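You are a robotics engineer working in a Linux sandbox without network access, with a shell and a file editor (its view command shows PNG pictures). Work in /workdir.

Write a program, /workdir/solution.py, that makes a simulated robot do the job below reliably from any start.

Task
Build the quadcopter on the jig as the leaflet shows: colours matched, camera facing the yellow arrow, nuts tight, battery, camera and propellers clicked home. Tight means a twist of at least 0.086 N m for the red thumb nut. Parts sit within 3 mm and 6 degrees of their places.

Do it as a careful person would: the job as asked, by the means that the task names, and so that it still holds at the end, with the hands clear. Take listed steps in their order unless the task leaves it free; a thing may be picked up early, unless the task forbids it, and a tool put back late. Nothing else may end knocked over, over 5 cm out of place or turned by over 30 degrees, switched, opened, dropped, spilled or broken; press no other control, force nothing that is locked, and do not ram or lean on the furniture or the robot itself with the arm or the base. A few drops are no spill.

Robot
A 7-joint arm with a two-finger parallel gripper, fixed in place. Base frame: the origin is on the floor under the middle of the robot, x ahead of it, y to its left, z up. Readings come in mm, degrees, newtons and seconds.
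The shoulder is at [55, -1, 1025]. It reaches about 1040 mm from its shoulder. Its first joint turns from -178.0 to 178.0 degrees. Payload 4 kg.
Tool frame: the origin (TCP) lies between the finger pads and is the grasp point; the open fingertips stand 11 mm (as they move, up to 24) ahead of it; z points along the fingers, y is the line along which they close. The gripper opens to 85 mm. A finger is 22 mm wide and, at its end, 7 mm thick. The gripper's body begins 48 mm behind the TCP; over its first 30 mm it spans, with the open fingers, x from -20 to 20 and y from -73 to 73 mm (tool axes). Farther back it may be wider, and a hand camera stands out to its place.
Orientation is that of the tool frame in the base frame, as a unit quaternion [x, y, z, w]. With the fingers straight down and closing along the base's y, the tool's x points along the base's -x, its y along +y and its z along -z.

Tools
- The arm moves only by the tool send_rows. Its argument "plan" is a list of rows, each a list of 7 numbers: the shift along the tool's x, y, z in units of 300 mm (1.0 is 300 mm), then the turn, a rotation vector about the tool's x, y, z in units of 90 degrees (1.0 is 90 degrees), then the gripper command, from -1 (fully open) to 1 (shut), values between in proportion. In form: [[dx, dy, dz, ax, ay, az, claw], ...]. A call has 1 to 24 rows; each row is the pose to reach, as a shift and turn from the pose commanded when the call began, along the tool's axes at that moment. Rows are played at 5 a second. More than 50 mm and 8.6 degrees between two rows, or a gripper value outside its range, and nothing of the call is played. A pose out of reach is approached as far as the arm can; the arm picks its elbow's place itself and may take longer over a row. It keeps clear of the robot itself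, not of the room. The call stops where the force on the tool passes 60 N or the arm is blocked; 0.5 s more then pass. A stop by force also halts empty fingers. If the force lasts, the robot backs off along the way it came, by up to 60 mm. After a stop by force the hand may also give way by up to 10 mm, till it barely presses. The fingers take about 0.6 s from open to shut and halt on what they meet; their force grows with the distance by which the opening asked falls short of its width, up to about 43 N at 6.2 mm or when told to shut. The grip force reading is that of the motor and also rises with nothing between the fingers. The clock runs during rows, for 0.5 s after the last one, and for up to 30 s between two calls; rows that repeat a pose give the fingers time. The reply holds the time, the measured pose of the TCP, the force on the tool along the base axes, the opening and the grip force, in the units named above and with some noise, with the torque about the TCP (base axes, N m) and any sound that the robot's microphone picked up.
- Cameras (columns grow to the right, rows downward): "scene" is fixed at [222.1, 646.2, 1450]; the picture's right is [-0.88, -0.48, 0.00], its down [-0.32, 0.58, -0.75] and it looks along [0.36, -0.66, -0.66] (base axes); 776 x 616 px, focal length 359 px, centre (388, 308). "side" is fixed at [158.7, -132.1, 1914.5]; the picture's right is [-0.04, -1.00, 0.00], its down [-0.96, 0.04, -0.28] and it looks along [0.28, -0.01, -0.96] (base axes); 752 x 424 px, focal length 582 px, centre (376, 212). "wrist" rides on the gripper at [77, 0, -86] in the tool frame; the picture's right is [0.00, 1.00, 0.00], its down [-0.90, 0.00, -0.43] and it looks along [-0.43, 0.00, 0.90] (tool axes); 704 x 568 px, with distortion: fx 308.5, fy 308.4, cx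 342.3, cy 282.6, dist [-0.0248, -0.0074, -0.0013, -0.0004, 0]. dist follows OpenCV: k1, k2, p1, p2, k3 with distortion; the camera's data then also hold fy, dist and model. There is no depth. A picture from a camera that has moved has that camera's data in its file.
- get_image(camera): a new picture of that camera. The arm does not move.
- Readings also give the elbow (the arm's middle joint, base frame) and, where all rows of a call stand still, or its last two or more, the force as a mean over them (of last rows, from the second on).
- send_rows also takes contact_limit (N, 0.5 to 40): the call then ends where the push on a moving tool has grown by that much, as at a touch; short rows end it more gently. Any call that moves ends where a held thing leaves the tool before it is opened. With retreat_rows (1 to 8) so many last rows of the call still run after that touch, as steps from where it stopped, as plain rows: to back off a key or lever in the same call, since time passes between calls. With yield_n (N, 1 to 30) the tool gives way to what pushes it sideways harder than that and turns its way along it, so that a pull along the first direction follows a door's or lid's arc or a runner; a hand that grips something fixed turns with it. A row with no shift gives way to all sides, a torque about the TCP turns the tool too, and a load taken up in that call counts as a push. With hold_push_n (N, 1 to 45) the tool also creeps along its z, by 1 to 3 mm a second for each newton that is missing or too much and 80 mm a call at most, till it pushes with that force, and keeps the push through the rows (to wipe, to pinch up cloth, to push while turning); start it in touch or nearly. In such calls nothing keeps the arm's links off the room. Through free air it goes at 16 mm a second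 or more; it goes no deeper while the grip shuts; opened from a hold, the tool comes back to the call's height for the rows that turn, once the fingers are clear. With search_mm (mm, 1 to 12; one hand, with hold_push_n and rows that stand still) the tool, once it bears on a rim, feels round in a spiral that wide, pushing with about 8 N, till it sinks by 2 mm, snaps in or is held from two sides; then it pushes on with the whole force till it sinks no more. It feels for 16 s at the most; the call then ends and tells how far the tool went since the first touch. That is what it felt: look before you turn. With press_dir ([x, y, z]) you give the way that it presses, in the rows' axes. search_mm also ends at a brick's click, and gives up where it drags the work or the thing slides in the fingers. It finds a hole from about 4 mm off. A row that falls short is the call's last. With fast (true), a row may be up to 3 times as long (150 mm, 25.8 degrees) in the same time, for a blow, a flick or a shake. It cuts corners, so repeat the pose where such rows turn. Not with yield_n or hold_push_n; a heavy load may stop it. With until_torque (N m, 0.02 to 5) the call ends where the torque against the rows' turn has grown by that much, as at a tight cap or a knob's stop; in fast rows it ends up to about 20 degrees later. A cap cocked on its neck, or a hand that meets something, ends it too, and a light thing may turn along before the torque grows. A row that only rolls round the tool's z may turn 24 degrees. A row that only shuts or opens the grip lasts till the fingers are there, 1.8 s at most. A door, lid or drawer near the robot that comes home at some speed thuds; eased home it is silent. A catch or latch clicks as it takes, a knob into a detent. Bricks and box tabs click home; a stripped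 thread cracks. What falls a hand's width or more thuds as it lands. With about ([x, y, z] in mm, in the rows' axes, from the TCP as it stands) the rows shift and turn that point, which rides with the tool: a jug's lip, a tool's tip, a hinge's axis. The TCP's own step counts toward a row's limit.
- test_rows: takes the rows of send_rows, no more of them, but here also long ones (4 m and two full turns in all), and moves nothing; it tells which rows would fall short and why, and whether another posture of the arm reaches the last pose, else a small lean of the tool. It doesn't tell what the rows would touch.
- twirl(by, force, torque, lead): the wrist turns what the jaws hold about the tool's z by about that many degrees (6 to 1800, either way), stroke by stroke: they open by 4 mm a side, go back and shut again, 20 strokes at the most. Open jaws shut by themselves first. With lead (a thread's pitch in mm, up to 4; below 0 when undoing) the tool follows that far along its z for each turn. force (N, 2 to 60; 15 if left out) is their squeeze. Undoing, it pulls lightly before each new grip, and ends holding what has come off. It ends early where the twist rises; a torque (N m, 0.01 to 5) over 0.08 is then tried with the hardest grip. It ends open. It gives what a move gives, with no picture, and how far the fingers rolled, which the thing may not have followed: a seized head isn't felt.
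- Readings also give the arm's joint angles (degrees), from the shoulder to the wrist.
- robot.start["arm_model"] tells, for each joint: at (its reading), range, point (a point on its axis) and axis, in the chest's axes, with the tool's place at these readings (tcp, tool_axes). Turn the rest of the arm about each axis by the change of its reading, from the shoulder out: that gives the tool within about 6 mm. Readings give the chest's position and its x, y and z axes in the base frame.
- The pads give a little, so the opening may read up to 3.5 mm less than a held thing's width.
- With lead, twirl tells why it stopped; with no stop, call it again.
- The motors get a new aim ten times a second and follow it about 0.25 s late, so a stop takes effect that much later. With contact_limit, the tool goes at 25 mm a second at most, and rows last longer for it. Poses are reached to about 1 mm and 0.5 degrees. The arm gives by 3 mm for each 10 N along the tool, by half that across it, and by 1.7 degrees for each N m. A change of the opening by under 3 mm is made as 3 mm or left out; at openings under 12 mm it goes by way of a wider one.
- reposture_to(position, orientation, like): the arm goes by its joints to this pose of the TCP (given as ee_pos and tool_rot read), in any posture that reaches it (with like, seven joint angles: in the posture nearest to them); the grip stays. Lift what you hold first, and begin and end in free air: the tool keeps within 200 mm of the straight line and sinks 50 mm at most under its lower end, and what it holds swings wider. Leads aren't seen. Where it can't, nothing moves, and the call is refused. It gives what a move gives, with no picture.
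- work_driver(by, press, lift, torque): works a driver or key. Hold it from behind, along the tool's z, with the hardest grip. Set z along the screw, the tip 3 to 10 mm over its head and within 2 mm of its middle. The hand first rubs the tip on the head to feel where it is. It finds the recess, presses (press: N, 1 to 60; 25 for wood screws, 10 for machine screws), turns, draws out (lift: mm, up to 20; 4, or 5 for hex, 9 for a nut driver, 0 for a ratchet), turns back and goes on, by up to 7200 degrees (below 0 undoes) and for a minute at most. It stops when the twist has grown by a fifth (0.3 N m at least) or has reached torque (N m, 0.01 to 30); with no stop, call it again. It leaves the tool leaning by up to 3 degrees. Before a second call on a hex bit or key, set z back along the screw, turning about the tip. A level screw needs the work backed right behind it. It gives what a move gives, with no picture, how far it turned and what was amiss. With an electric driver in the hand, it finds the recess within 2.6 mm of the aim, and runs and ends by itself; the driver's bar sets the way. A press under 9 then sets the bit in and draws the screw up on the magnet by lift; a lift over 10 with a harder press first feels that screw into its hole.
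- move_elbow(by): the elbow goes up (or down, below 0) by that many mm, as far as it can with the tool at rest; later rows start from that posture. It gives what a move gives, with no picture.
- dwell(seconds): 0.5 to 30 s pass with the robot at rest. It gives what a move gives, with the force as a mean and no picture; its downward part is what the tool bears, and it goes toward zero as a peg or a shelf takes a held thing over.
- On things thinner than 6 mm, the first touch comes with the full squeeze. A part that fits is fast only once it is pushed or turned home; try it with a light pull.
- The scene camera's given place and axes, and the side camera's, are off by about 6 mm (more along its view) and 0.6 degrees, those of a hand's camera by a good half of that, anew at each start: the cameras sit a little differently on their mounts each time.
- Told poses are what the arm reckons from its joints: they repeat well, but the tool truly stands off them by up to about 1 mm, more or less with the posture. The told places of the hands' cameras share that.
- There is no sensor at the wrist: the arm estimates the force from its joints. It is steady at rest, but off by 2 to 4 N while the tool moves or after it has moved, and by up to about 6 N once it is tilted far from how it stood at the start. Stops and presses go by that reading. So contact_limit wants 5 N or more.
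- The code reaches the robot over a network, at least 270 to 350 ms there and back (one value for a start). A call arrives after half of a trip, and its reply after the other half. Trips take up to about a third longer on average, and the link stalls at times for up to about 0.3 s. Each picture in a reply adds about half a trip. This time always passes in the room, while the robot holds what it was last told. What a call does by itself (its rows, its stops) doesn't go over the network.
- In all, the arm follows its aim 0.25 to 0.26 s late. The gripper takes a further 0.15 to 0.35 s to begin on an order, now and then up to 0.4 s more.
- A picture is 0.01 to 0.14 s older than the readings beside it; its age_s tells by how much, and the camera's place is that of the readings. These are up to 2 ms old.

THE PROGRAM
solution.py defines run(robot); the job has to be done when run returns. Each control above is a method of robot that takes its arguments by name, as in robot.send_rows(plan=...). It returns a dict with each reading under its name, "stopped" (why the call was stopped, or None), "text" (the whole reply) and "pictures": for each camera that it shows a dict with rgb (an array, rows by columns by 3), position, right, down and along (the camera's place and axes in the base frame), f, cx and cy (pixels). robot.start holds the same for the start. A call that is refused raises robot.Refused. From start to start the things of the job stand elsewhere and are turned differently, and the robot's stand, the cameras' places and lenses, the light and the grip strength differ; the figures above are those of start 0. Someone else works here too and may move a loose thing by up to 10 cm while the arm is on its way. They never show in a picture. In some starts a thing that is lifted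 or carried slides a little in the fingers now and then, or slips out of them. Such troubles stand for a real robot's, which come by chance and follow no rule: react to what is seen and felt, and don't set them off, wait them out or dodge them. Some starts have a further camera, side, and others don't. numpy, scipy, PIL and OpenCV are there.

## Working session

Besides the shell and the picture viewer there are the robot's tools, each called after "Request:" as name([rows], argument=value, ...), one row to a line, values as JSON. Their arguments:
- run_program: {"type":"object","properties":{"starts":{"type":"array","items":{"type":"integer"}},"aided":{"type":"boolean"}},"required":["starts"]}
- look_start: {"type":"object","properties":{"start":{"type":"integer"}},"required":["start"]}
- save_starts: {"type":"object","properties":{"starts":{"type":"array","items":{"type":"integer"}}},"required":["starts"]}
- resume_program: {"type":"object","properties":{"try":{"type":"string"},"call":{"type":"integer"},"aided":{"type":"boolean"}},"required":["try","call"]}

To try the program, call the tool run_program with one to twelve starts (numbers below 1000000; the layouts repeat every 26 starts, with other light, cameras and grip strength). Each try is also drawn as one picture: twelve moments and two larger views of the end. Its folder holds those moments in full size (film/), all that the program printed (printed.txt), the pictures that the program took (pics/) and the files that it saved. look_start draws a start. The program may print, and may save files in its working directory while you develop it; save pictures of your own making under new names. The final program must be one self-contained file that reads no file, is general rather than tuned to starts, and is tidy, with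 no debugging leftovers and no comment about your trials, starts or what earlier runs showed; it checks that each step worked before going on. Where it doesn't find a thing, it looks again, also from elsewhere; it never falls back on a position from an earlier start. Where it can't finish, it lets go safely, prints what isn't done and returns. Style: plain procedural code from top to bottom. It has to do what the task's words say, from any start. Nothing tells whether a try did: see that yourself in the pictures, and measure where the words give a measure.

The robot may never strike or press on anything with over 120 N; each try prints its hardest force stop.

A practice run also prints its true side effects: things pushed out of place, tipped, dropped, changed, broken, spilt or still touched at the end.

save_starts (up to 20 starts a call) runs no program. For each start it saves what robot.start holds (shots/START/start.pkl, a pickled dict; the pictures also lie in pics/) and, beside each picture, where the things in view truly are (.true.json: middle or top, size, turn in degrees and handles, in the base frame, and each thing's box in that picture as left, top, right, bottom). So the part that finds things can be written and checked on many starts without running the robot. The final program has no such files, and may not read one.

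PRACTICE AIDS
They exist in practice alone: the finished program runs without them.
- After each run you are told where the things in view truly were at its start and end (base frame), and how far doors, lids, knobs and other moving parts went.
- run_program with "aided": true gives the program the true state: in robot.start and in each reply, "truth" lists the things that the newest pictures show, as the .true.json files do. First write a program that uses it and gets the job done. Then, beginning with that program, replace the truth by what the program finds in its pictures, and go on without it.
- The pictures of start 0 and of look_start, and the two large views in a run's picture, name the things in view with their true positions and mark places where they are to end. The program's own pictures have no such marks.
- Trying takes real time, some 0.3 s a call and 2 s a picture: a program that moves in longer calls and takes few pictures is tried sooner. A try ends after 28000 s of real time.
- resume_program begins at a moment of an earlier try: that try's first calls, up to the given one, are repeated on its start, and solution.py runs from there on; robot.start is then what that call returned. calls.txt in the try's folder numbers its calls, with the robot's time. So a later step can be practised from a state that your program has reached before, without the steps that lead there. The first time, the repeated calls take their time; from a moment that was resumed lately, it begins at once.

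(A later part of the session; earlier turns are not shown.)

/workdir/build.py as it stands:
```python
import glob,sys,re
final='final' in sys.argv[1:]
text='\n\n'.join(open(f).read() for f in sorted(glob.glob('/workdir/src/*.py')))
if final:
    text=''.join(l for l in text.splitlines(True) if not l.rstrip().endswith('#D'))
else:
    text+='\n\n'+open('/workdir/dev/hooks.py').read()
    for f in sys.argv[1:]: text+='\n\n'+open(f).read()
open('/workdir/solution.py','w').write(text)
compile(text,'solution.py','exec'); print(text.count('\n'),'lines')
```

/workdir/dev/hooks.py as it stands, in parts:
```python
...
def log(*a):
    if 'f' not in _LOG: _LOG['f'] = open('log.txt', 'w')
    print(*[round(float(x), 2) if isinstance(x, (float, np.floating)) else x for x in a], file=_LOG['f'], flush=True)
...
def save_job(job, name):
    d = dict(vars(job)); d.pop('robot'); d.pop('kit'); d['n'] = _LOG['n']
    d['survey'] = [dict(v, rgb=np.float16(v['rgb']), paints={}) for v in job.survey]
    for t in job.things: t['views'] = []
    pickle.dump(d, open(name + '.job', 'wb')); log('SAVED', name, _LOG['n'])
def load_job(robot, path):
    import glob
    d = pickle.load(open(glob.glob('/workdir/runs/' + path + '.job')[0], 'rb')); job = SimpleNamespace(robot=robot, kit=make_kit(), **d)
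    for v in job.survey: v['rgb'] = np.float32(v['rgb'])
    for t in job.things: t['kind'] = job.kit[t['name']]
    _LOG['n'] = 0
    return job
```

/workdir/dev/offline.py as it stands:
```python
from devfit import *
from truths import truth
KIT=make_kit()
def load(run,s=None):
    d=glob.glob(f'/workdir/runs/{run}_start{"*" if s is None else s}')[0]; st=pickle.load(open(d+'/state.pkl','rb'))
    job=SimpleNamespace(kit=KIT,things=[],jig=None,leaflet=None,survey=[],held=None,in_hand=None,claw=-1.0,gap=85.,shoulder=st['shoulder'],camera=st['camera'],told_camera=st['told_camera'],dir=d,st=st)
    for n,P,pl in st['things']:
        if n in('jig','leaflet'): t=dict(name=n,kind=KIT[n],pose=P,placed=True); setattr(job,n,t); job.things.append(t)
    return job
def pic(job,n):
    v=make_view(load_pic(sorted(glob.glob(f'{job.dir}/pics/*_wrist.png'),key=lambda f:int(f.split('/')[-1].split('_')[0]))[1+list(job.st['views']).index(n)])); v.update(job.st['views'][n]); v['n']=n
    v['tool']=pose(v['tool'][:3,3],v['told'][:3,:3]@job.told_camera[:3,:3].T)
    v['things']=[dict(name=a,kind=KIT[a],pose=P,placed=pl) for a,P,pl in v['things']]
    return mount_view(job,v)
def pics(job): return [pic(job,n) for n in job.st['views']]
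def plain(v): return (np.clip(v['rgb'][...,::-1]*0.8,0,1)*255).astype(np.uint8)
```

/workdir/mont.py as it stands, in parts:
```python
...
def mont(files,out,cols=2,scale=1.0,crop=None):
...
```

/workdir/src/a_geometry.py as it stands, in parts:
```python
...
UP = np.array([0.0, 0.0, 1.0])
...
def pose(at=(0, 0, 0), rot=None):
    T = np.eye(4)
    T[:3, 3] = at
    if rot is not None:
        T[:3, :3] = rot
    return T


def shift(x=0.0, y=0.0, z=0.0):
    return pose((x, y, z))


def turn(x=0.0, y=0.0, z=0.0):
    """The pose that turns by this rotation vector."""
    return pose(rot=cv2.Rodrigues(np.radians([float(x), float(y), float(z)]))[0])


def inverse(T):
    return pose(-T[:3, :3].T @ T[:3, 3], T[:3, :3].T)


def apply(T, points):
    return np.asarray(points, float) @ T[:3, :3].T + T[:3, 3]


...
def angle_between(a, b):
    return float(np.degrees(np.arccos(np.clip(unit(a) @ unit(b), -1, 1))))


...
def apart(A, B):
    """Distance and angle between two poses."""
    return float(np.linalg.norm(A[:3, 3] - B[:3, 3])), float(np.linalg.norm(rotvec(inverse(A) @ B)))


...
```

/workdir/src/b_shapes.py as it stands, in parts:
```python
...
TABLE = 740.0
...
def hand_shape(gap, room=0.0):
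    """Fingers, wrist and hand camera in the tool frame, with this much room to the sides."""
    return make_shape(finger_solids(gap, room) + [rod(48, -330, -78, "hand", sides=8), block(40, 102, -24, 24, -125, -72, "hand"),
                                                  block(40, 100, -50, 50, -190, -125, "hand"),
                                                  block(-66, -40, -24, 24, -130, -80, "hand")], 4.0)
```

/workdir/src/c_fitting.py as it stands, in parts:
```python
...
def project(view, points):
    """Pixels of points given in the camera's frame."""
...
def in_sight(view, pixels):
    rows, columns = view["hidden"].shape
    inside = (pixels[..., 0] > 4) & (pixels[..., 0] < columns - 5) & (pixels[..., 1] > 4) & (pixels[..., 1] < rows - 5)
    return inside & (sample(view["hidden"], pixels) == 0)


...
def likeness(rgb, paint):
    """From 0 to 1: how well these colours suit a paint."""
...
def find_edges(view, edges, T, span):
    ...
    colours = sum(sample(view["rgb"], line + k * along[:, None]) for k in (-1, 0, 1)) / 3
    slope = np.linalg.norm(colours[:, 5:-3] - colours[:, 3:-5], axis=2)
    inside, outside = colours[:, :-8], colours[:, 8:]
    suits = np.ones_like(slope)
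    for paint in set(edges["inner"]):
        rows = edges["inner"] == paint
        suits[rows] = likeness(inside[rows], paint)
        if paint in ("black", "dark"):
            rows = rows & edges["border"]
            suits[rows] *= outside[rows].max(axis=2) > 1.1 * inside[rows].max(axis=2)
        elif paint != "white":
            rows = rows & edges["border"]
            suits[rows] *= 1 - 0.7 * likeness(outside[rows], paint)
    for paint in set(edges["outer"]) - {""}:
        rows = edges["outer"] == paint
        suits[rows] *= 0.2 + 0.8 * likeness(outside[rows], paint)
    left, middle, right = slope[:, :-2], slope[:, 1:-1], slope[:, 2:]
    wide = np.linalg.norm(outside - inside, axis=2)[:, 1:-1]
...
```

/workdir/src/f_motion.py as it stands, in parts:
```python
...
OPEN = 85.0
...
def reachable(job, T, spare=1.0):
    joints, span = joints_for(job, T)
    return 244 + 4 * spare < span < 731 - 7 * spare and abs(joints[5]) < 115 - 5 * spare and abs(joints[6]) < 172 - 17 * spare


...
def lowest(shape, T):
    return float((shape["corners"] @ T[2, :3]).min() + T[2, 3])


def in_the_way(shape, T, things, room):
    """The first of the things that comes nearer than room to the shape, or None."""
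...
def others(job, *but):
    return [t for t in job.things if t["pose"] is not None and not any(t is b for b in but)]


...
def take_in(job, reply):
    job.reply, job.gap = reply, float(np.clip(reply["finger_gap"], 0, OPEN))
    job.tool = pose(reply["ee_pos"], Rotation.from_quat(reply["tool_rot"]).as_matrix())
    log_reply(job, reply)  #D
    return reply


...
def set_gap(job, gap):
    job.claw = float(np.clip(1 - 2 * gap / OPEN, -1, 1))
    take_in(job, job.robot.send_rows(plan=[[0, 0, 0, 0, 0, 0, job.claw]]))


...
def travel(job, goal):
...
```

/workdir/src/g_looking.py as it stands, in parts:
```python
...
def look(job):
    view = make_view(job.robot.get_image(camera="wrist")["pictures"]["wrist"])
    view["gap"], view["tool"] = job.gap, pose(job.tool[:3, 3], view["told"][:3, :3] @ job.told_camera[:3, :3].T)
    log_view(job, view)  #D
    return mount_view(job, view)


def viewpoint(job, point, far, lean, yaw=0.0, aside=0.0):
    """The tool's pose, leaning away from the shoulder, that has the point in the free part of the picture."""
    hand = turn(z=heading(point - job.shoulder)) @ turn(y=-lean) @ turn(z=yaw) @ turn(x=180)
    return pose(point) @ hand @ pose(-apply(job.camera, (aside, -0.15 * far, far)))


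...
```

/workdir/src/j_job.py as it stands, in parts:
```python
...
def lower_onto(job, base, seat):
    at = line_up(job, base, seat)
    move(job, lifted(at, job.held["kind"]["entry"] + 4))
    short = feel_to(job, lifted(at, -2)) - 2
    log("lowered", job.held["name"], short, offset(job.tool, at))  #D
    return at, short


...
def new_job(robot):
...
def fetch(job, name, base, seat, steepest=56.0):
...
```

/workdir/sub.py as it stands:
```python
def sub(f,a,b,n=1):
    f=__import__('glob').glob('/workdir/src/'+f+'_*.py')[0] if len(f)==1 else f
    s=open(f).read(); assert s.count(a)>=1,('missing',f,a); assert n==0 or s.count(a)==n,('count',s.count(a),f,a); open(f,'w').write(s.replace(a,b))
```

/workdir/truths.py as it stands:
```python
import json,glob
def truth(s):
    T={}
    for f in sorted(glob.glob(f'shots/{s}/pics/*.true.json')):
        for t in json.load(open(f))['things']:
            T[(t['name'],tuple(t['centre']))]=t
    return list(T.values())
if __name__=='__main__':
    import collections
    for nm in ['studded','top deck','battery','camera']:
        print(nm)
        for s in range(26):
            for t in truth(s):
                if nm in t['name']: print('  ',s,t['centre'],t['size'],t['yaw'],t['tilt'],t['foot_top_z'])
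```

View /workdir/runs/009_start0/film.png

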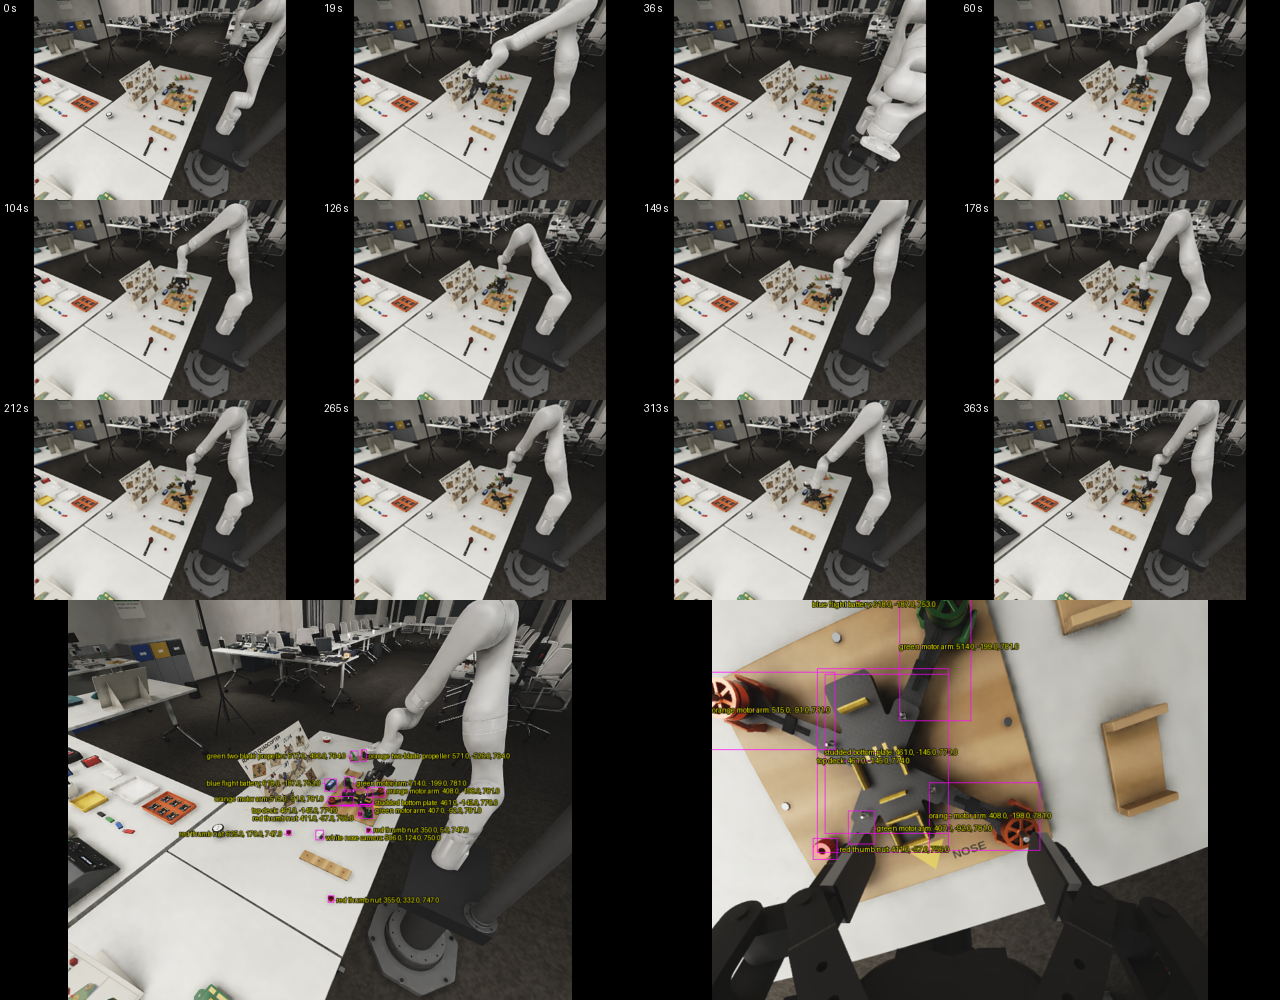

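```bash
cd /workdir && cat > dev/r_nut.py <<'E'
def run(robot):
    job = load_job(robot,'009_start0/deck')
    take_in(job, robot.dwell(seconds=0.5)); job.aim=job.tool
    deck=[t for t in job.things if t['name']=='deck'][0]; plate=[t for t in job.things if t['name']=='plate'][0]
    nut=min((t for t in job.things if t['name']=='nut'),key=lambda t:apart(t['pose'],pose((625,170,747)))[0])
    set_gap(job,OPEN)
    for yaw,lean,far in ((0,0,130),(0,25,130),(180,35,140),(90,-25,130),(-90,0,130)):
        T=viewpoint(job,nut['pose'][:3,3],far,lean,yaw)
        if reachable(job,T) and lowest(hand_shape(85),T)>TABLE+15:
            try: travel(job,T); look(job)
            except RuntimeError as e: log(e)
    thing,seat=fetch(job,'nut',deck,turn(z=135)@shift(42.43,0,10),1)
    at,short=lower_onto(job,deck,seat)
    look(job)
    save_job(job,'nut')
    for i in range(3):
        r=take_in(job,robot.twirl(by=360,force=15,torque=0.1,lead=0.8)); log(r['text']); job.aim=job.tool
        look(job)
E
python build.py dev/r_nut.py
```

```text
1380 lines
```

Request:
resume_program(try="009_start0", call=202)

```text
start 0: the program crashed; ended at 442 s after 44 calls; force stops 0; side effects: none; picture: runs/010_start0/film.png
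truly, at the start (base frame, mm): studded bottom plate middle [504.0, -300.0, 765.0], turned 10.0 degrees; green motor arm middle [379.0, 98.0, 758.0], turned -169.0 degrees; orange motor arm middle [617.0, 4.0, 758.0], turned 127.0 degrees; green motor arm middle [310.0, -139.0, 758.0], turned -77.0 degrees; orange motor arm middle [461.0, 365.0, 758.0], turned -81.0 degrees; top deck middle [616.0, -322.0, 758.0], turned 0.0 degrees; red thumb nut middle [625.0, 170.0, 747.0], turned -16.0 degrees; red thumb nut middle [411.0, -57.0, 756.0], turned 11.0 degrees; red thumb nut middle [355.0, 332.0, 747.0], turned 62.0 degrees; red thumb nut middle [350.0, 5.0, 747.0], turned -108.0 degrees; blue flight battery middle [618.0, -187.0, 753.0], turned -4.0 degrees; white nose camera middle [506.0, 124.0, 750.0], turned 160.0 degrees; green two-blade propeller middle [479.0, -596.0, 764.0], turned -49.0 degrees; orange two-blade propeller middle [525.0, -561.0, 764.0], turned -56.0 degrees; green two-blade propeller middle [617.0, -490.0, 764.0], turned -51.0 degrees; orange two-blade propeller middle [571.0, -526.0, 764.0], turned -58.0 degrees
truly, at the end (base frame, mm): studded bottom plate middle [461.0, -145.0, 770.0], turned 90.0 degrees; green motor arm middle [514.0, -199.0, 781.0], turned -45.0 degrees; orange motor arm middle [408.0, -198.0, 781.0], turned -135.0 degrees; green motor arm middle [407.0, -92.0, 781.0], turned 135.0 degrees; orange motor arm middle [515.0, -91.0, 781.0], turned 45.0 degrees; top deck middle [461.0, -145.0, 774.0], turned -90.0 degrees; red thumb nut middle [625.0, 170.0, 747.0], turned -16.0 degrees; red thumb nut middle [578.0, 114.0, 747.0], turned -9.0 degrees; red thumb nut middle [355.0, 332.0, 747.0], turned 62.0 degrees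; red thumb nut middle [427.0, 162.0, 747.0], turned -93.0 degrees; blue flight battery middle [618.0, -187.0, 753.0], turned -4.0 degrees; white nose camera middle [506.0, 124.0, 750.0], turned 160.0 degrees; green two-blade propeller middle [479.0, -596.0, 764.0], turned -49.0 degrees; orange two-blade propeller middle [525.0, -561.0, 764.0], turned -56.0 degrees; green two-blade propeller middle [617.0, -490.0, 764.0], turned -51.0 degrees; orange two-blade propeller middle [571.0, -526.0, 764.0], turned -58.0 degrees
Traceback (most recent call last):
  File "solution.py", line 1374, in run
    thing,seat=fetch(job,'nut',deck,turn(z=135)@shift(42.43,0,10),1)
               ~~~~~^^^^^^^^^^^^^^^^^^^^^^^^^^^^^^^^^^^^^^^^^^^^^^^^
  File "solution.py", line 1321, in fetch
    set_aside(job, thing)
    ~~~~~~~~~^^^^^^^^^^^^
  File "solution.py", line 1237, in set_aside
    put_down(job, goal)
    ~~~~~~~~^^^^^^^^^^^
  File "solution.py", line 1223, in put_down
    see_in_hand(job, look(job))
    ~~~~~~~~~~~^^^^^^^^^^^^^^^^
  File "solution.py", line 1211, in see_in_hand
    x, support = fit((0.15, 0.15, 0.05, 0.05, 0.1, 0.1), (4, 3, 2))
                 ~~~^^^^^^^^^^^^^^^^^^^^^^^^^^^^^^^^^^^^^^^^^^^^^^^
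  File "solution.py", line 1207, in fit
    x, support, _ = fit_edges(shape, [view], lambda x, k: camera @ slid(x), spread, spans)
                    ~~~~~~~~~^^^^^^^^^^^^^^^^^^^^^^^^^^^^^^^^^^^^^^^^^^^^^^^^^^^^^^^^^^^^^
  File "solution.py", line 434, in fit_edges
    found.append((k, edges, *find_edges(view, edges, T, span)))
                             ~~~~~~~~~~^^^^^^^^^^^^^^^^^^^^^^
  File "solution.py", line 404, in find_edges
    suits[rows] *= 1 - 0.7 * likeness(outside[rows], paint)
                             ~~~~~~~~^^^^^^^^^^^^^^^^^^^^^^
  File "solution.py", line 326, in likeness
    hsv = cv2.cvtColor(np.float32(rgb).reshape(-1, 1, 3), cv2.COLOR_RGB2HSV).reshape(rgb.shape)
          ~~~~~~~~~~~~^^^^^^^^^^^^^^^^^^^^^^^^^^^^^^^^^^^^^^^^^^^^^^^^^^^^^^
cv2.error: OpenCV(4.12.0) /io/opencv/modules/imgproc/src/color.cpp:199: error: (-215:Assertion failed) !_src.empty() in function 'cvtColor'
```

```bash
cd /workdir && grep -v '^   ' runs/010_start0/log.txt | cut -c1-230; ls runs/010_start0/pics | grep png | tr '\n' ' '; python - <<'E'
import sys; sys.path.insert(0,'dev')
from offline import *
job=load('010',0); V_=pics(job)
ims=[]
for v in V_[:6]:
    P=pose((625,170,747))
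    p=project(v,apply(inverse(v['pose']),[P[:3,3]]))[0].astype(int)
    if in_sight(v,p[None].astype(float))[0]:
        ims.append(cv2.resize(plain(v)[max(p[1]-40,0):p[1]+40,max(p[0]-40,0):p[0]+40],None,fx=4,fy=4,interpolation=cv2.INTER_CUBIC))
mont(ims,'view/a.png',5)
E
```

```text
inspect nut 0.8 (array([ 0.41, -0.72, -2.01,  0.02, -0.21,  0.69]), array([410.67, -57.13, 758.63]), 3.078324659199975e-06)
plan nut inf 1500 None
plan nut inf 1500 None
plan nut inf 1500 None
plan nut inf 1500 None
plan nut inf 1500 None
plan nut inf 1500 None
plan nut 2.05 924 ((0, 0, 1.75), 0.5, 2.831646840510158e-06, 0.0)
hover nut 0.78 [ 0.06  0.13 -0.55 -0.   -0.    1.13] [ 0.18  0.13 -0.01 -0.    0.    0.01]
grip nut -0.54 17.2 17.5 [-0.11 -0.23 -0.04  0.11  0.03 -0.21]
in hand nut 0.05 [-0.02 -0.   -0.   -0.    0.   -0.  ]
in hand nut 0.4 [-1.73  0.    1.01 -0.    2.31 -0.  ]
inspect nut 0.83 (array([ -0.31,   0.54,  -1.08,  -0.  ,   0.  , -51.35]), array([349.25,   5.44, 749.03]), 1.2401778567452335e-05)
plan nut inf 1500 None
plan nut inf 1500 None
plan nut inf 1500 None
plan nut inf 1500 None
plan nut inf 1483 None
plan nut inf 1483 None
plan nut 0.0 199 ((0, 0, 1.75), 2.5, 1.2401778567452335e-05, 0.0)
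hover nut 0.79 [ 0.    0.01 -0.12 -0.    0.   -0.15] [ 0.42  0.06 -0.01  0.    0.   -0.  ]
grip nut -0.07 16.8 17.5 [-0.17 -0.21 -0.07  0.11  0.11 -0.3 ]
242_wrist.png 244_wrist.png 247_wrist.png 250_wrist.png 252_wrist.png 255_wrist.png 263_wrist.png 272_wrist.png 274_wrist.png 276_wrist.png 285_wrist.png Traceback (most recent call last):
  File "<stdin>", line 3, in <module>
  File "/workdir/dev/offline.py", line 15, in pics
    def pics(job): return [pic(job,n) for n in job.st['views']]
                           ~~~^^^^^^^
  File "/workdir/dev/offline.py", line 11, in pic
    v=make_view(load_pic(sorted(glob.glob(f'{job.dir}/pics/*_wrist.png'),key=lambda f:int(f.split('/')[-1].split('_')[0]))[1+list(job.st['views']).index(n)])); v.update(job.st['views'][n]); v['n']=n
                         ~~~~~~~~~~~~~~~~~~~~~~~~~~~~~~~~~~~~~~~~~~~~~~~~~~~~~~~~~~~~~~~~~~~~~~~~~~~~~~~~~~~~~~~~~~~~~~~~~^^^^^^^^^^^^^^^^^^^^^^^^^^^^^^^^^^
IndexError: list index out of range
```

```bash
cd /workdir && ls runs/009_start0/pics | grep png | tr '\n' ' '; echo; grep pic runs/009_start0/log.txt | awk '{print $2}' | tr '\n' ' '; echo; grep pic runs/010_start0/log.txt | awk '{print $2}' | tr '\n' ' '; echo; head -5 runs/010_start0/calls.txt | cut -c1-150; sed -n 200,210p runs/010_start0/calls.txt | cut -c1-150; head -20 runs/010_start0/log.txt | cut -c1-200
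```

```text
000_scene.png 000_side.png 000_wrist.png 004_wrist.png 008_wrist.png 011_wrist.png 015_wrist.png 019_wrist.png 021_wrist.png 025_wrist.png 028_wrist.png 031_wrist.png 034_wrist.png 036_wrist.png 040_wrist.png 044_wrist.png 047_wrist.png 049_wrist.png 052_wrist.png 056_wrist.png 063_wrist.png 065_wrist.png 069_wrist.png 079_wrist.png 087_wrist.png 089_wrist.png 093_wrist.png 095_wrist.png 099_wrist.png 109_wrist.png 117_wrist.png 119_wrist.png 123_wrist.png 125_wrist.png 127_wrist.png 137_wrist.png 145_wrist.png 147_wrist.png 150_wrist.png 152_wrist.png 155_wrist.png 165_wrist.png 174_wrist.png 176_wrist.png 179_wrist.png 181_wrist.png 183_wrist.png 195_wrist.png 204_wrist.png 206_wrist.png 209_wrist.png 211_wrist.png 216_wrist.png 225_wrist.png 233_wrist.png 235_wrist.png 
3 6 9 12 15 17 20 23 25 27 29 32 35 37 39 41 44 49 51 52 53 54 55 56 57 58 59 60 62 69 71 74 76 77 78 79 80 81 82 83 84 85 88 95 97 100 102 103 104 105 106 107 108 109 110 112 119 121 124 126 127 128 129 130 131 132 133 134 137 145 147 150 152 153 154 155 156 157 158 159 160 164 172 174 177 179 180 181 182 183 184 185 186 187 188 189 192 199 201 
4 6 9 12 14 15 16 17 18 19 20 21 22 24 32 34 35 36 37 38 39 40 41 42 44 
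1 5.2 s send_rows
2 7.2 s send_rows
3 7.5 s get_image
4 10.1 s send_rows
5 11.2 s move_elbow
200 360.4 s send_rows
201 360.7 s get_image
202 362.4 s dwell
203 364.7 s dwell
204 365.7 s send_rows
205 369.1 s send_rows
206 369.4 s get_image
207 371.6 s send_rows
208 371.9 s get_image
209 376.5 s send_rows
210 378.2 s move_elbow
   . 1 run<<module><_run_code 364.7 [405.6, -181.4, 845.6] F [-1.1, 0.4, -0.8] gap 85.2 0.1 q [-23, 22, 8, 126, -15, 21, 24]  {'mean force': [-1.16, 0.32, -0.72]}
   . 2 set_gap<run<<module> 365.7 [405.6, -181.4, 845.6] F [-1.1, 0.5, -0.8] gap 85.2 0.0 q [-23, 22, 8, 126, -15, 21, 24]  {'mean force': [-1.18, 0.31, -0.74]}
   . 3 travel<run 369.1 [590.3, 161.9, 792.5] F [-0.9, -0.5, -1.3] gap 85.2 0.1 q [20, 48, 5, 82, -5, 50, 4]  
   pic 4
   . 5 travel<run 371.6 [576.2, 157.8, 773.6] F [-1.5, 0.3, -0.5] gap 85.2 0.1 q [16, 42, -1, 114, -10, 0, 10]  
   pic 6
   . 7 travel<run 376.5 [615.1, 205.3, 792.7] F [-0.6, 1.5, -0.5] gap 85.2 0.1 q [37, 56, 34, 73, -32, 60, -72]  
   . 8 travel<run<<module> 378.2 [615.4, 205.4, 792.2] F [-1.0, 1.5, -0.4] gap 85.2 0.0 q [30, 53, 19, 73, -18, 57, -81]  {'out of reach, approached as far as the arm can': 'row 1'}
   pic 9
   . 10 set_gap<look_at<inspect 379.6 [615.4, 205.2, 791.7] F [-1.1, 1.6, -0.4] gap 85.2 0.1 q [30, 53, 19, 73, -18, 57, -81]  {'mean force': [-0.88, 1.5, -0.4]}
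   . 11 travel<look_from 383.1 [380.9, 5.7, 841.9] F [-1.2, 0.5, -0.3] gap 85.2 0.1 q [6, 17, 4, 138, 5, 14, -17]  
   pic 12
   . 13 travel<look_from 385.3 [364.3, -103.2, 842.8] F [-0.4, 0.7, -0.3] gap 85.2 0.0 q [-29, 17, -9, 137, 1, 14, 11]  
   pic 14
inspect nut 0.8 (array([ 0.41, -0.72, -2.01,  0.02, -0.21,  0.69]), array([410.67, -57.13, 758.63]), 3.078324659199975e-06)
plan nut inf 1500 None
plan nut inf 1500 None
plan nut inf 1500 None
plan nut inf 1500 None
plan nut inf 1500 None
```

```bash
cd /workdir && python - <<'E'
from sub import sub
sub('dev/offline.py',"[1+list(job.st['views']).index(n)]","[list(job.st['views']).index(n)-len(job.st['views'])]")
sub('c',"""            rows = rows & edges["border"]
            suits[rows] *= 1 - 0.7 * likeness(outside[rows], paint)""","""            suits[rows] *= 1 - 0.7 * likeness(outside[rows], paint) * edges["border"][rows, None]""")
E
python - <<'E'
import sys; sys.path.insert(0,'dev')
from offline import *
job=load('010',0); V_=pics(job)
ims=[]
for v in V_[:5]:
  for P in ((625,170,747),(411,-57,756)):
    p=project(v,apply(inverse(v['pose']),[P]))[0].astype(int)
    if in_sight(v,p[None].astype(float))[0]:
        ims.append(cv2.resize(plain(v)[max(p[1]-35,0):p[1]+35,max(p[0]-35,0):p[0]+35],None,fx=4,fy=4,interpolation=cv2.INTER_CUBIC))
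ims.append(cv2.resize(plain(V_[-1])[250:400,270:420],(280,280)))
mont(ims,'view/a.png',4)
E
```

```text
(no output)
```

View /workdir/view/a.png

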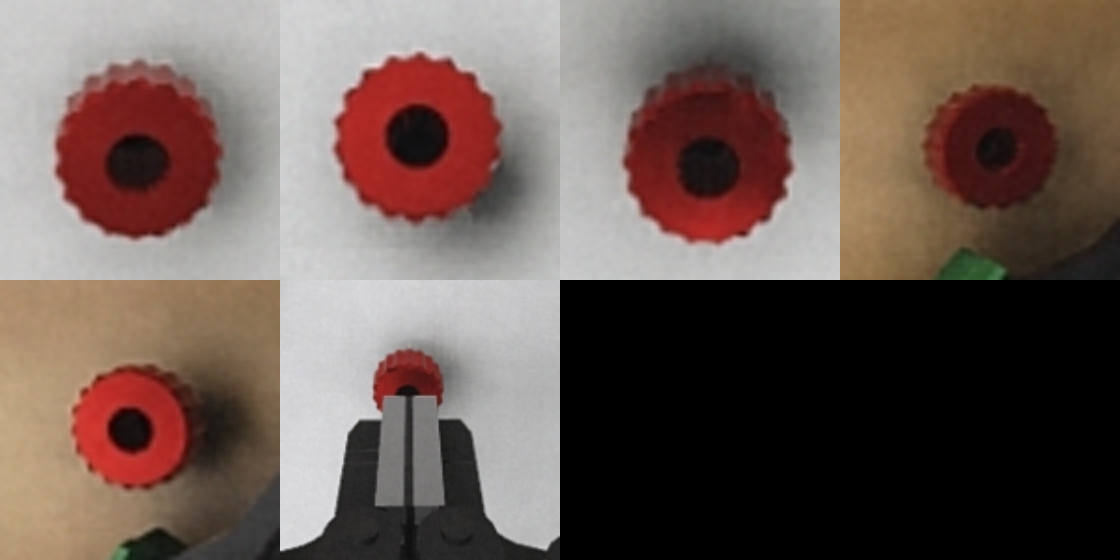

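```bash
cd /workdir && tail -32 runs/010_start0/log.txt | cut -c1-250; cat > /tmp/a.py <<'E'
import sys; sys.path.insert(0,'/workdir/dev')
from offline import *
job=load('010',0); V_=pics(job)
mont([plain(v) for v in V_[5:]],'view/a.png',3,0.6)
E
python /tmp/a.py
```

```text
in hand nut 0.05 [-0.02 -0.   -0.   -0.    0.   -0.  ]
in hand nut 0.4 [-1.73  0.    1.01 -0.    2.31 -0.  ]
   . 25 move<put_down 407.0 [578.9, 115.2, 784.5] F [-0.5, 0.6, -0.7] gap 17.2 42.4 q [8, 48, -8, 84, 8, 50, -3]  
   . 26 feel_to<put_down 408.9 [578.8, 114.6, 768.1] F [-2.4, -0.4, 4.5] gap 16.8 42.7 q [8, 50, -8, 85, 8, 48, -4]  
   . 27 move<put_down 409.8 [578.8, 114.6, 768.1] F [-1.5, 0.0, 3.1] gap 16.8 42.3 q [8, 50, -8, 85, 8, 48, -4]  
   . 28 set_gap<let_go<put_down 412.2 [578.7, 114.5, 768.1] F [-0.1, -0.2, -1.0] gap 22.8 0.1 q [8, 50, -8, 85, 8, 48, -4]  {'mean force': [-0.26, -0.08, -0.92]}
   . 29 move<let_go 413.4 [580.6, 115.2, 806.1] F [-1.0, 0.5, -0.4] gap 22.8 0.0 q [8, 47, -8, 83, 7, 53, -3]  
   . 30 set_gap<look_at<inspect 415.2 [580.7, 115.2, 805.6] F [-0.9, 0.5, -0.3] gap 85.2 0.1 q [8, 47, -8, 83, 7, 53, -3]  {'mean force': [-0.87, 0.37, -0.32]}
   . 31 travel<look_from 417.8 [327.0, 61.8, 836.0] F [-1.8, 0.1, -0.8] gap 85.2 0.0 q [8, 18, -6, 134, 3, 27, -16]  
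   pic 32
   . 33 travel<look_from 420.1 [328.8, -48.6, 838.1] F [-0.7, 0.2, -0.7] gap 85.2 0.0 q [-15, 18, -5, 134, 3, 28, 9]  
   pic 34
inspect nut 0.83 (array([ -0.31,   0.54,  -1.08,  -0.  ,   0.  , -51.35]), array([349.25,   5.44, 749.03]), 1.2401778567452335e-05)
plan nut inf 1500 None
plan nut inf 1500 None
plan nut inf 1500 None
plan nut inf 1500 None
plan nut inf 1483 None
plan nut inf 1483 None
plan nut 0.0 199 ((0, 0, 1.75), 2.5, 1.2401778567452335e-05, 0.0)
   . 35 travel<pick_up 428.9 [349.9, 5.9, 807.1] F [-0.5, 1.3, -0.6] gap 85.2 0.1 q [-1, 24, -2, 134, 4, 22, -5]  
   pic 36
hover nut 0.79 [ 0.    0.01 -0.12 -0.    0.   -0.15] [ 0.42  0.06 -0.01  0.    0.   -0.  ]
   . 37 set_gap<pick_up<take 431.0 [349.8, 5.6, 807.3] F [-0.5, 1.1, -0.6] gap 26.4 0.2 q [-1, 24, -3, 134, 4, 22, -5]  {'mean force': [-0.46, 1.09, -0.59]}
   . 38 move<pick_up 432.0 [349.6, 5.4, 806.4] F [-0.5, 1.0, -0.6] gap 26.4 0.2 q [-1, 24, -2, 134, 4, 22, -5]  
   . 39 feel_to<pick_up 434.8 [349.5, 5.4, 768.0] F [-0.3, 1.2, 0.1] gap 26.4 0.1 q [-1, 32, -2, 135, 4, 13, -5]  
   . 40 set_gap<pick_up<take 436.2 [349.5, 5.3, 768.0] F [-0.4, 0.8, 0.5] gap 16.8 43.3 q [-1, 32, -2, 136, 4, 13, -5]  {'mean force': [-0.4, 0.82, 0.5]}
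grip nut -0.07 16.8 17.5 [-0.17 -0.21 -0.07  0.11  0.11 -0.3 ]
   . 41 feel_to<pick_up 437.9 [349.6, 5.4, 782.2] F [-0.6, 1.6, -0.1] gap 16.8 43.0 q [-1, 29, -2, 135, 4, 16, -5]  
   . 42 move<pick_up 438.8 [349.3, 5.5, 797.9] F [-0.6, 1.3, -0.5] gap 16.8 43.2 q [-2, 26, -3, 134, 3, 20, -5]  
   . 43 travel<put_down 441.2 [426.2, 161.9, 791.6] F [-0.7, 0.3, -1.3] gap 6.8 2.9 q [19, 35, -7, 114, 7, 31, -10]  
   pic 44
```

```bash
cd /workdir && python - <<'E'
from truths import truth
for s in (0,15,24,10):
    for t in truth(s):
        if 'nut' in t['name']: print(s,{k:v for k,v in t.items() if k not in('name','box')})
E
cat > dev/r_nutlook.py <<'E'
def run(robot):
    job = new_job(robot)
    set_gap(job,OPEN)
    for nut in [t for t in others(job) if t['name']=='nut']:
        log('nut',nut['pose'][:3,3],nut['pose'][:3,2])
        for yaw,lean,far in ((0,10,140),(0,-20,140),(180,30,150),(150,-20,150),(0,50,170)):
            T=viewpoint(job,nut['pose'][:3,3],far,lean,yaw)
            if reachable(job,T) and lowest(hand_shape(85),T)>TABLE+15 and not in_the_way(hand_shape(85),T,others(job),15):
                try: travel(job,T); look(job)
                except RuntimeError as e: log(e)
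E
python build.py dev/r_nutlook.py
```

```text
0 {'centre': [625.0, 170.0, 747.0], 'size': [18.0, 18.0, 14.0], 'yaw': -16.0, 'tilt': 0, 'foot_top_z': [740.0, 754.0]}
0 {'centre': [411.0, -57.0, 756.0], 'size': [18.0, 18.0, 14.0], 'yaw': 11.0, 'tilt': 0, 'foot_top_z': [749.0, 763.0]}
0 {'centre': [355.0, 332.0, 747.0], 'size': [18.0, 18.0, 14.0], 'yaw': 62.0, 'tilt': 0, 'foot_top_z': [740.0, 754.0]}
0 {'centre': [350.0, 5.0, 747.0], 'size': [18.0, 18.0, 14.0], 'yaw': -108.0, 'tilt': 0, 'foot_top_z': [740.0, 754.0]}
15 {'centre': [717.0, 321.0, 747.0], 'size': [18.0, 18.0, 14.0], 'yaw': 161.0, 'tilt': 0, 'foot_top_z': [740.0, 754.0]}
15 {'centre': [289.0, 246.0, 747.0], 'size': [18.0, 18.0, 14.0], 'yaw': -154.0, 'tilt': 180, 'foot_top_z': [740.0, 754.0]}
15 {'centre': [531.0, 7.0, 756.0], 'size': [18.0, 18.0, 14.0], 'yaw': 35.0, 'tilt': 0, 'foot_top_z': [749.0, 763.0]}
15 {'centre': [397.0, 115.0, 747.0], 'size': [18.0, 18.0, 14.0], 'yaw': -171.0, 'tilt': 0, 'foot_top_z': [740.0, 754.0]}
24 {'centre': [172.0, 584.0, 747.0], 'size': [18.0, 18.0, 14.0], 'yaw': -107.0, 'tilt': 0, 'foot_top_z': [740.0, 754.0]}
24 {'centre': [282.0, 513.0, 747.0], 'size': [18.0, 18.0, 14.0], 'yaw': 83.0, 'tilt': 0, 'foot_top_z': [740.0, 754.0]}
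24 {'centre': [119.0, 633.0, 747.0], 'size': [18.0, 18.0, 14.0], 'yaw': 158.0, 'tilt': 0, 'foot_top_z': [740.0, 754.0]}
24 {'centre': [438.0, 429.0, 748.0], 'size': [18.0, 18.0, 14.0], 'yaw': 43.0, 'tilt': 90, 'foot_top_z': [737.0, 760.0]}
10 {'centre': [304.0, -151.0, 747.0], 'size': [18.0, 18.0, 14.0], 'yaw': -160.0, 'tilt': 0, 'foot_top_z': [740.0, 754.0]}
10 {'centre': [507.0, 318.0, 747.0], 'size': [18.0, 18.0, 14.0], 'yaw': 120.0, 'tilt': 0, 'foot_top_z': [740.0, 754.0]}
10 {'centre': [575.0, 119.0, 747.0], 'size': [18.0, 18.0, 14.0], 'yaw': 179.0, 'tilt': 0, 'foot_top_z': [740.0, 754.0]}
10 {'centre': [388.0, 226.0, 755.0], 'size': [18.0, 18.0, 14.0], 'yaw': -153.0, 'tilt': 0, 'foot_top_z': [748.0, 762.0]}
1371 lines
```

Request:
run_program(starts=[15,24])

```text
start 15: the program ran to its end; ended at 155 s after 70 calls; force stops 0; side effects: none; picture: runs/011_start15/film.png
truly, at the start (base frame, mm): studded bottom plate middle [449.0, -194.0, 766.0], turned 1.0 degrees; green motor arm middle [596.0, 169.0, 758.0], turned 77.0 degrees; orange motor arm middle [538.0, 380.0, 758.0], turned -73.0 degrees; green motor arm middle [504.0, 173.0, 758.0], turned 70.0 degrees; orange motor arm middle [319.0, 161.0, 758.0], turned 66.0 degrees; top deck middle [316.0, -70.0, 752.0], turned -165.0 degrees; red thumb nut middle [717.0, 321.0, 747.0], turned 161.0 degrees; red thumb nut middle [289.0, 246.0, 747.0], turned -154.0 degrees; red thumb nut middle [531.0, 7.0, 756.0], turned 35.0 degrees; red thumb nut middle [397.0, 115.0, 747.0], turned -171.0 degrees; blue flight battery middle [753.0, 152.0, 753.0], turned 8.0 degrees; white nose camera middle [535.0, 280.0, 750.0], turned 167.0 degrees; green two-blade propeller middle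 [362.0, -435.0, 764.0], turned -71.0 degrees; orange two-blade propeller middle [418.0, -419.0, 764.0], turned -78.0 degrees; green two-blade propeller middle [530.0, -389.0, 764.0], turned -73.0 degrees; orange two-blade propeller middle [474.0, -404.0, 764.0], turned -80.0 degrees
truly, at the end (base frame, mm): studded bottom plate middle [449.0, -194.0, 766.0], turned 1.0 degrees; green motor arm middle [596.0, 169.0, 758.0], turned 77.0 degrees; orange motor arm middle [538.0, 380.0, 758.0], turned -73.0 degrees; green motor arm middle [548.0, 196.0, 758.0], turned 58.0 degrees; orange motor arm middle [319.0, 161.0, 758.0], turned 66.0 degrees; top deck middle [316.0, -70.0, 752.0], turned -165.0 degrees; red thumb nut middle [717.0, 321.0, 747.0], turned 161.0 degrees; red thumb nut middle [289.0, 246.0, 747.0], turned -154.0 degrees; red thumb nut middle [531.0, 7.0, 756.0], turned 35.0 degrees; red thumb nut middle [397.0, 115.0, 747.0], turned -171.0 degrees; blue flight battery middle [753.0, 152.0, 753.0], turned 8.0 degrees; white nose camera middle [535.0, 280.0, 750.0], turned 167.0 degrees; green two-blade propeller middle [362.0, -435.0, 764.0], turned -71.0 degrees; orange two-blade propeller middle [418.0, -419.0, 764.0], turned -78.0 degrees; green two-blade propeller middle [530.0, -389.0, 764.0], turned -73.0 degrees; orange two-blade propeller middle [474.0, -404.0, 764.0], turned -80.0 degrees

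start 24: the program ran to its end; ended at 152 s after 67 calls; force stops 0; side effects: none; picture: runs/011_start24/film.png
truly, at the start (base frame, mm): studded bottom plate middle [586.0, 67.0, 764.0], turned 90.0 degrees; green motor arm middle [246.0, 325.0, 758.0], turned 129.0 degrees; orange motor arm middle [588.0, 461.0, 758.0], turned 87.0 degrees; green motor arm middle [496.0, 659.0, 758.0], turned 38.0 degrees; orange motor arm middle [345.0, 391.0, 758.0], turned 105.0 degrees; top deck middle [713.0, 236.0, 757.0], turned -114.0 degrees; red thumb nut middle [172.0, 584.0, 747.0], turned -107.0 degrees; red thumb nut middle [282.0, 513.0, 747.0], turned 83.0 degrees; red thumb nut middle [119.0, 633.0, 747.0], turned 158.0 degrees; red thumb nut middle [438.0, 429.0, 748.0], turned 43.0 degrees; blue flight battery middle [415.0, 487.0, 753.0], turned -106.0 degrees; white nose camera middle [397.0, 616.0, 750.0], turned 35.0 degrees; green two-blade propeller middle [739.0, -44.0, 764.0], turned -35.0 degrees; orange two-blade propeller middle [776.0, 1.0, 764.0], turned -42.0 degrees; green two-blade propeller middle [848.0, 92.0, 764.0], turned -37.0 degrees; orange two-blade propeller middle [812.0, 46.0, 764.0], turned -44.0 degrees
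truly, at the end (base frame, mm): studded bottom plate middle [586.0, 67.0, 764.0], turned 90.0 degrees; green motor arm middle [246.0, 325.0, 758.0], turned 129.0 degrees; orange motor arm middle [588.0, 461.0, 758.0], turned 87.0 degrees; green motor arm middle [496.0, 659.0, 758.0], turned 38.0 degrees; orange motor arm middle [345.0, 391.0, 758.0], turned 105.0 degrees; top deck middle [713.0, 236.0, 757.0], turned -114.0 degrees; red thumb nut middle [172.0, 584.0, 747.0], turned -107.0 degrees; red thumb nut middle [282.0, 513.0, 747.0], turned 83.0 degrees; red thumb nut middle [119.0, 633.0, 747.0], turned 158.0 degrees; red thumb nut middle [438.0, 429.0, 748.0], turned 43.0 degrees; blue flight battery middle [415.0, 487.0, 753.0], turned -106.0 degrees; white nose camera middle [397.0, 616.0, 750.0], turned 35.0 degrees; green two-blade propeller middle [739.0, -44.0, 764.0], turned -35.0 degrees; orange two-blade propeller middle [776.0, 1.0, 764.0], turned -42.0 degrees; green two-blade propeller middle [848.0, 92.0, 764.0], turned -37.0 degrees; orange two-blade propeller middle [812.0, 46.0, 764.0], turned -44.0 degrees
```

```bash
cd /workdir && grep -E '^nut|stock nut|stock cam' runs/011_start*/log.txt | cut -c1-150; cat > /tmp/a.py <<'E'
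import sys; sys.path.insert(0,'/workdir/dev')
from offline import *
ims=[]
for s,Ps in ((15,((289,246,747),(397,115,747))),(24,((438,429,748),))):
  job=load('011',s); V_=pics(job)
  for P in Ps:
    row=[]
    for v in V_[17:]:
      c=apply(inverse(v['pose']),[P]); p=project(v,c)[0].astype(int)
      if in_sight(v,p[None].astype(float))[0] and np.linalg.norm(c)<190:
        im=cv2.resize(plain(v)[max(p[1]-32,0):p[1]+32,max(p[0]-32,0):p[0]+32],(256,256),interpolation=cv2.INTER_CUBIC)
        cv2.putText(im,'%d %d'%(v['n'],angle_between(v['pose'][:3,3]-P,UP)),(3,14),0,0.5,(255,0,0),1); row.append(im)
    ims+=(row+[np.zeros((256,256,3),np.uint8)]*5)[:5]
mont(ims,'view/a.png',5)
E
python /tmp/a.py
```

```text
runs/011_start15/log.txt:stock nut 0.83 [396.95 114.63 749.27]
runs/011_start15/log.txt:stock nut 0.87 [716.3  320.38 749.47]
runs/011_start15/log.txt:stock nut 0.88 [530.28   8.03 759.39]
runs/011_start15/log.txt:stock nut 0.86 [288.68 245.18 747.41]
runs/011_start15/log.txt:stock camera 0.87 [538.31 279.6  749.99]
runs/011_start15/log.txt:nut [396.95 114.63 749.27] [-0.  0. -1.]
runs/011_start15/log.txt:nut [716.3  320.38 749.47] [-0. -0. -1.]
runs/011_start15/log.txt:nut [530.28   8.03 759.39] [-0. -0. -1.]
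runs/011_start15/log.txt:nut [288.68 245.18 747.41] [-0.  0. -1.]
runs/011_start24/log.txt:stock nut 0.85 [170.69 584.71 747.43]
runs/011_start24/log.txt:stock nut 0.87 [281.04 514.33 750.2 ]
runs/011_start24/log.txt:stock nut 0.87 [117.53 633.68 749.69]
runs/011_start24/log.txt:stock nut 0.65 [437.   431.08 746.91]
runs/011_start24/log.txt:stock camera 0.77 [393.4  614.35 749.2 ]
runs/011_start24/log.txt:nut [170.69 584.71 747.43] [-0.  0. -1.]
runs/011_start24/log.txt:nut [281.04 514.33 750.2 ] [-0.  0. -1.]
runs/011_start24/log.txt:nut [117.53 633.68 749.69] [-0.  0. -1.]
runs/011_start24/log.txt:nut [437.   431.08 746.91] [ 0.  0. -1.]
```

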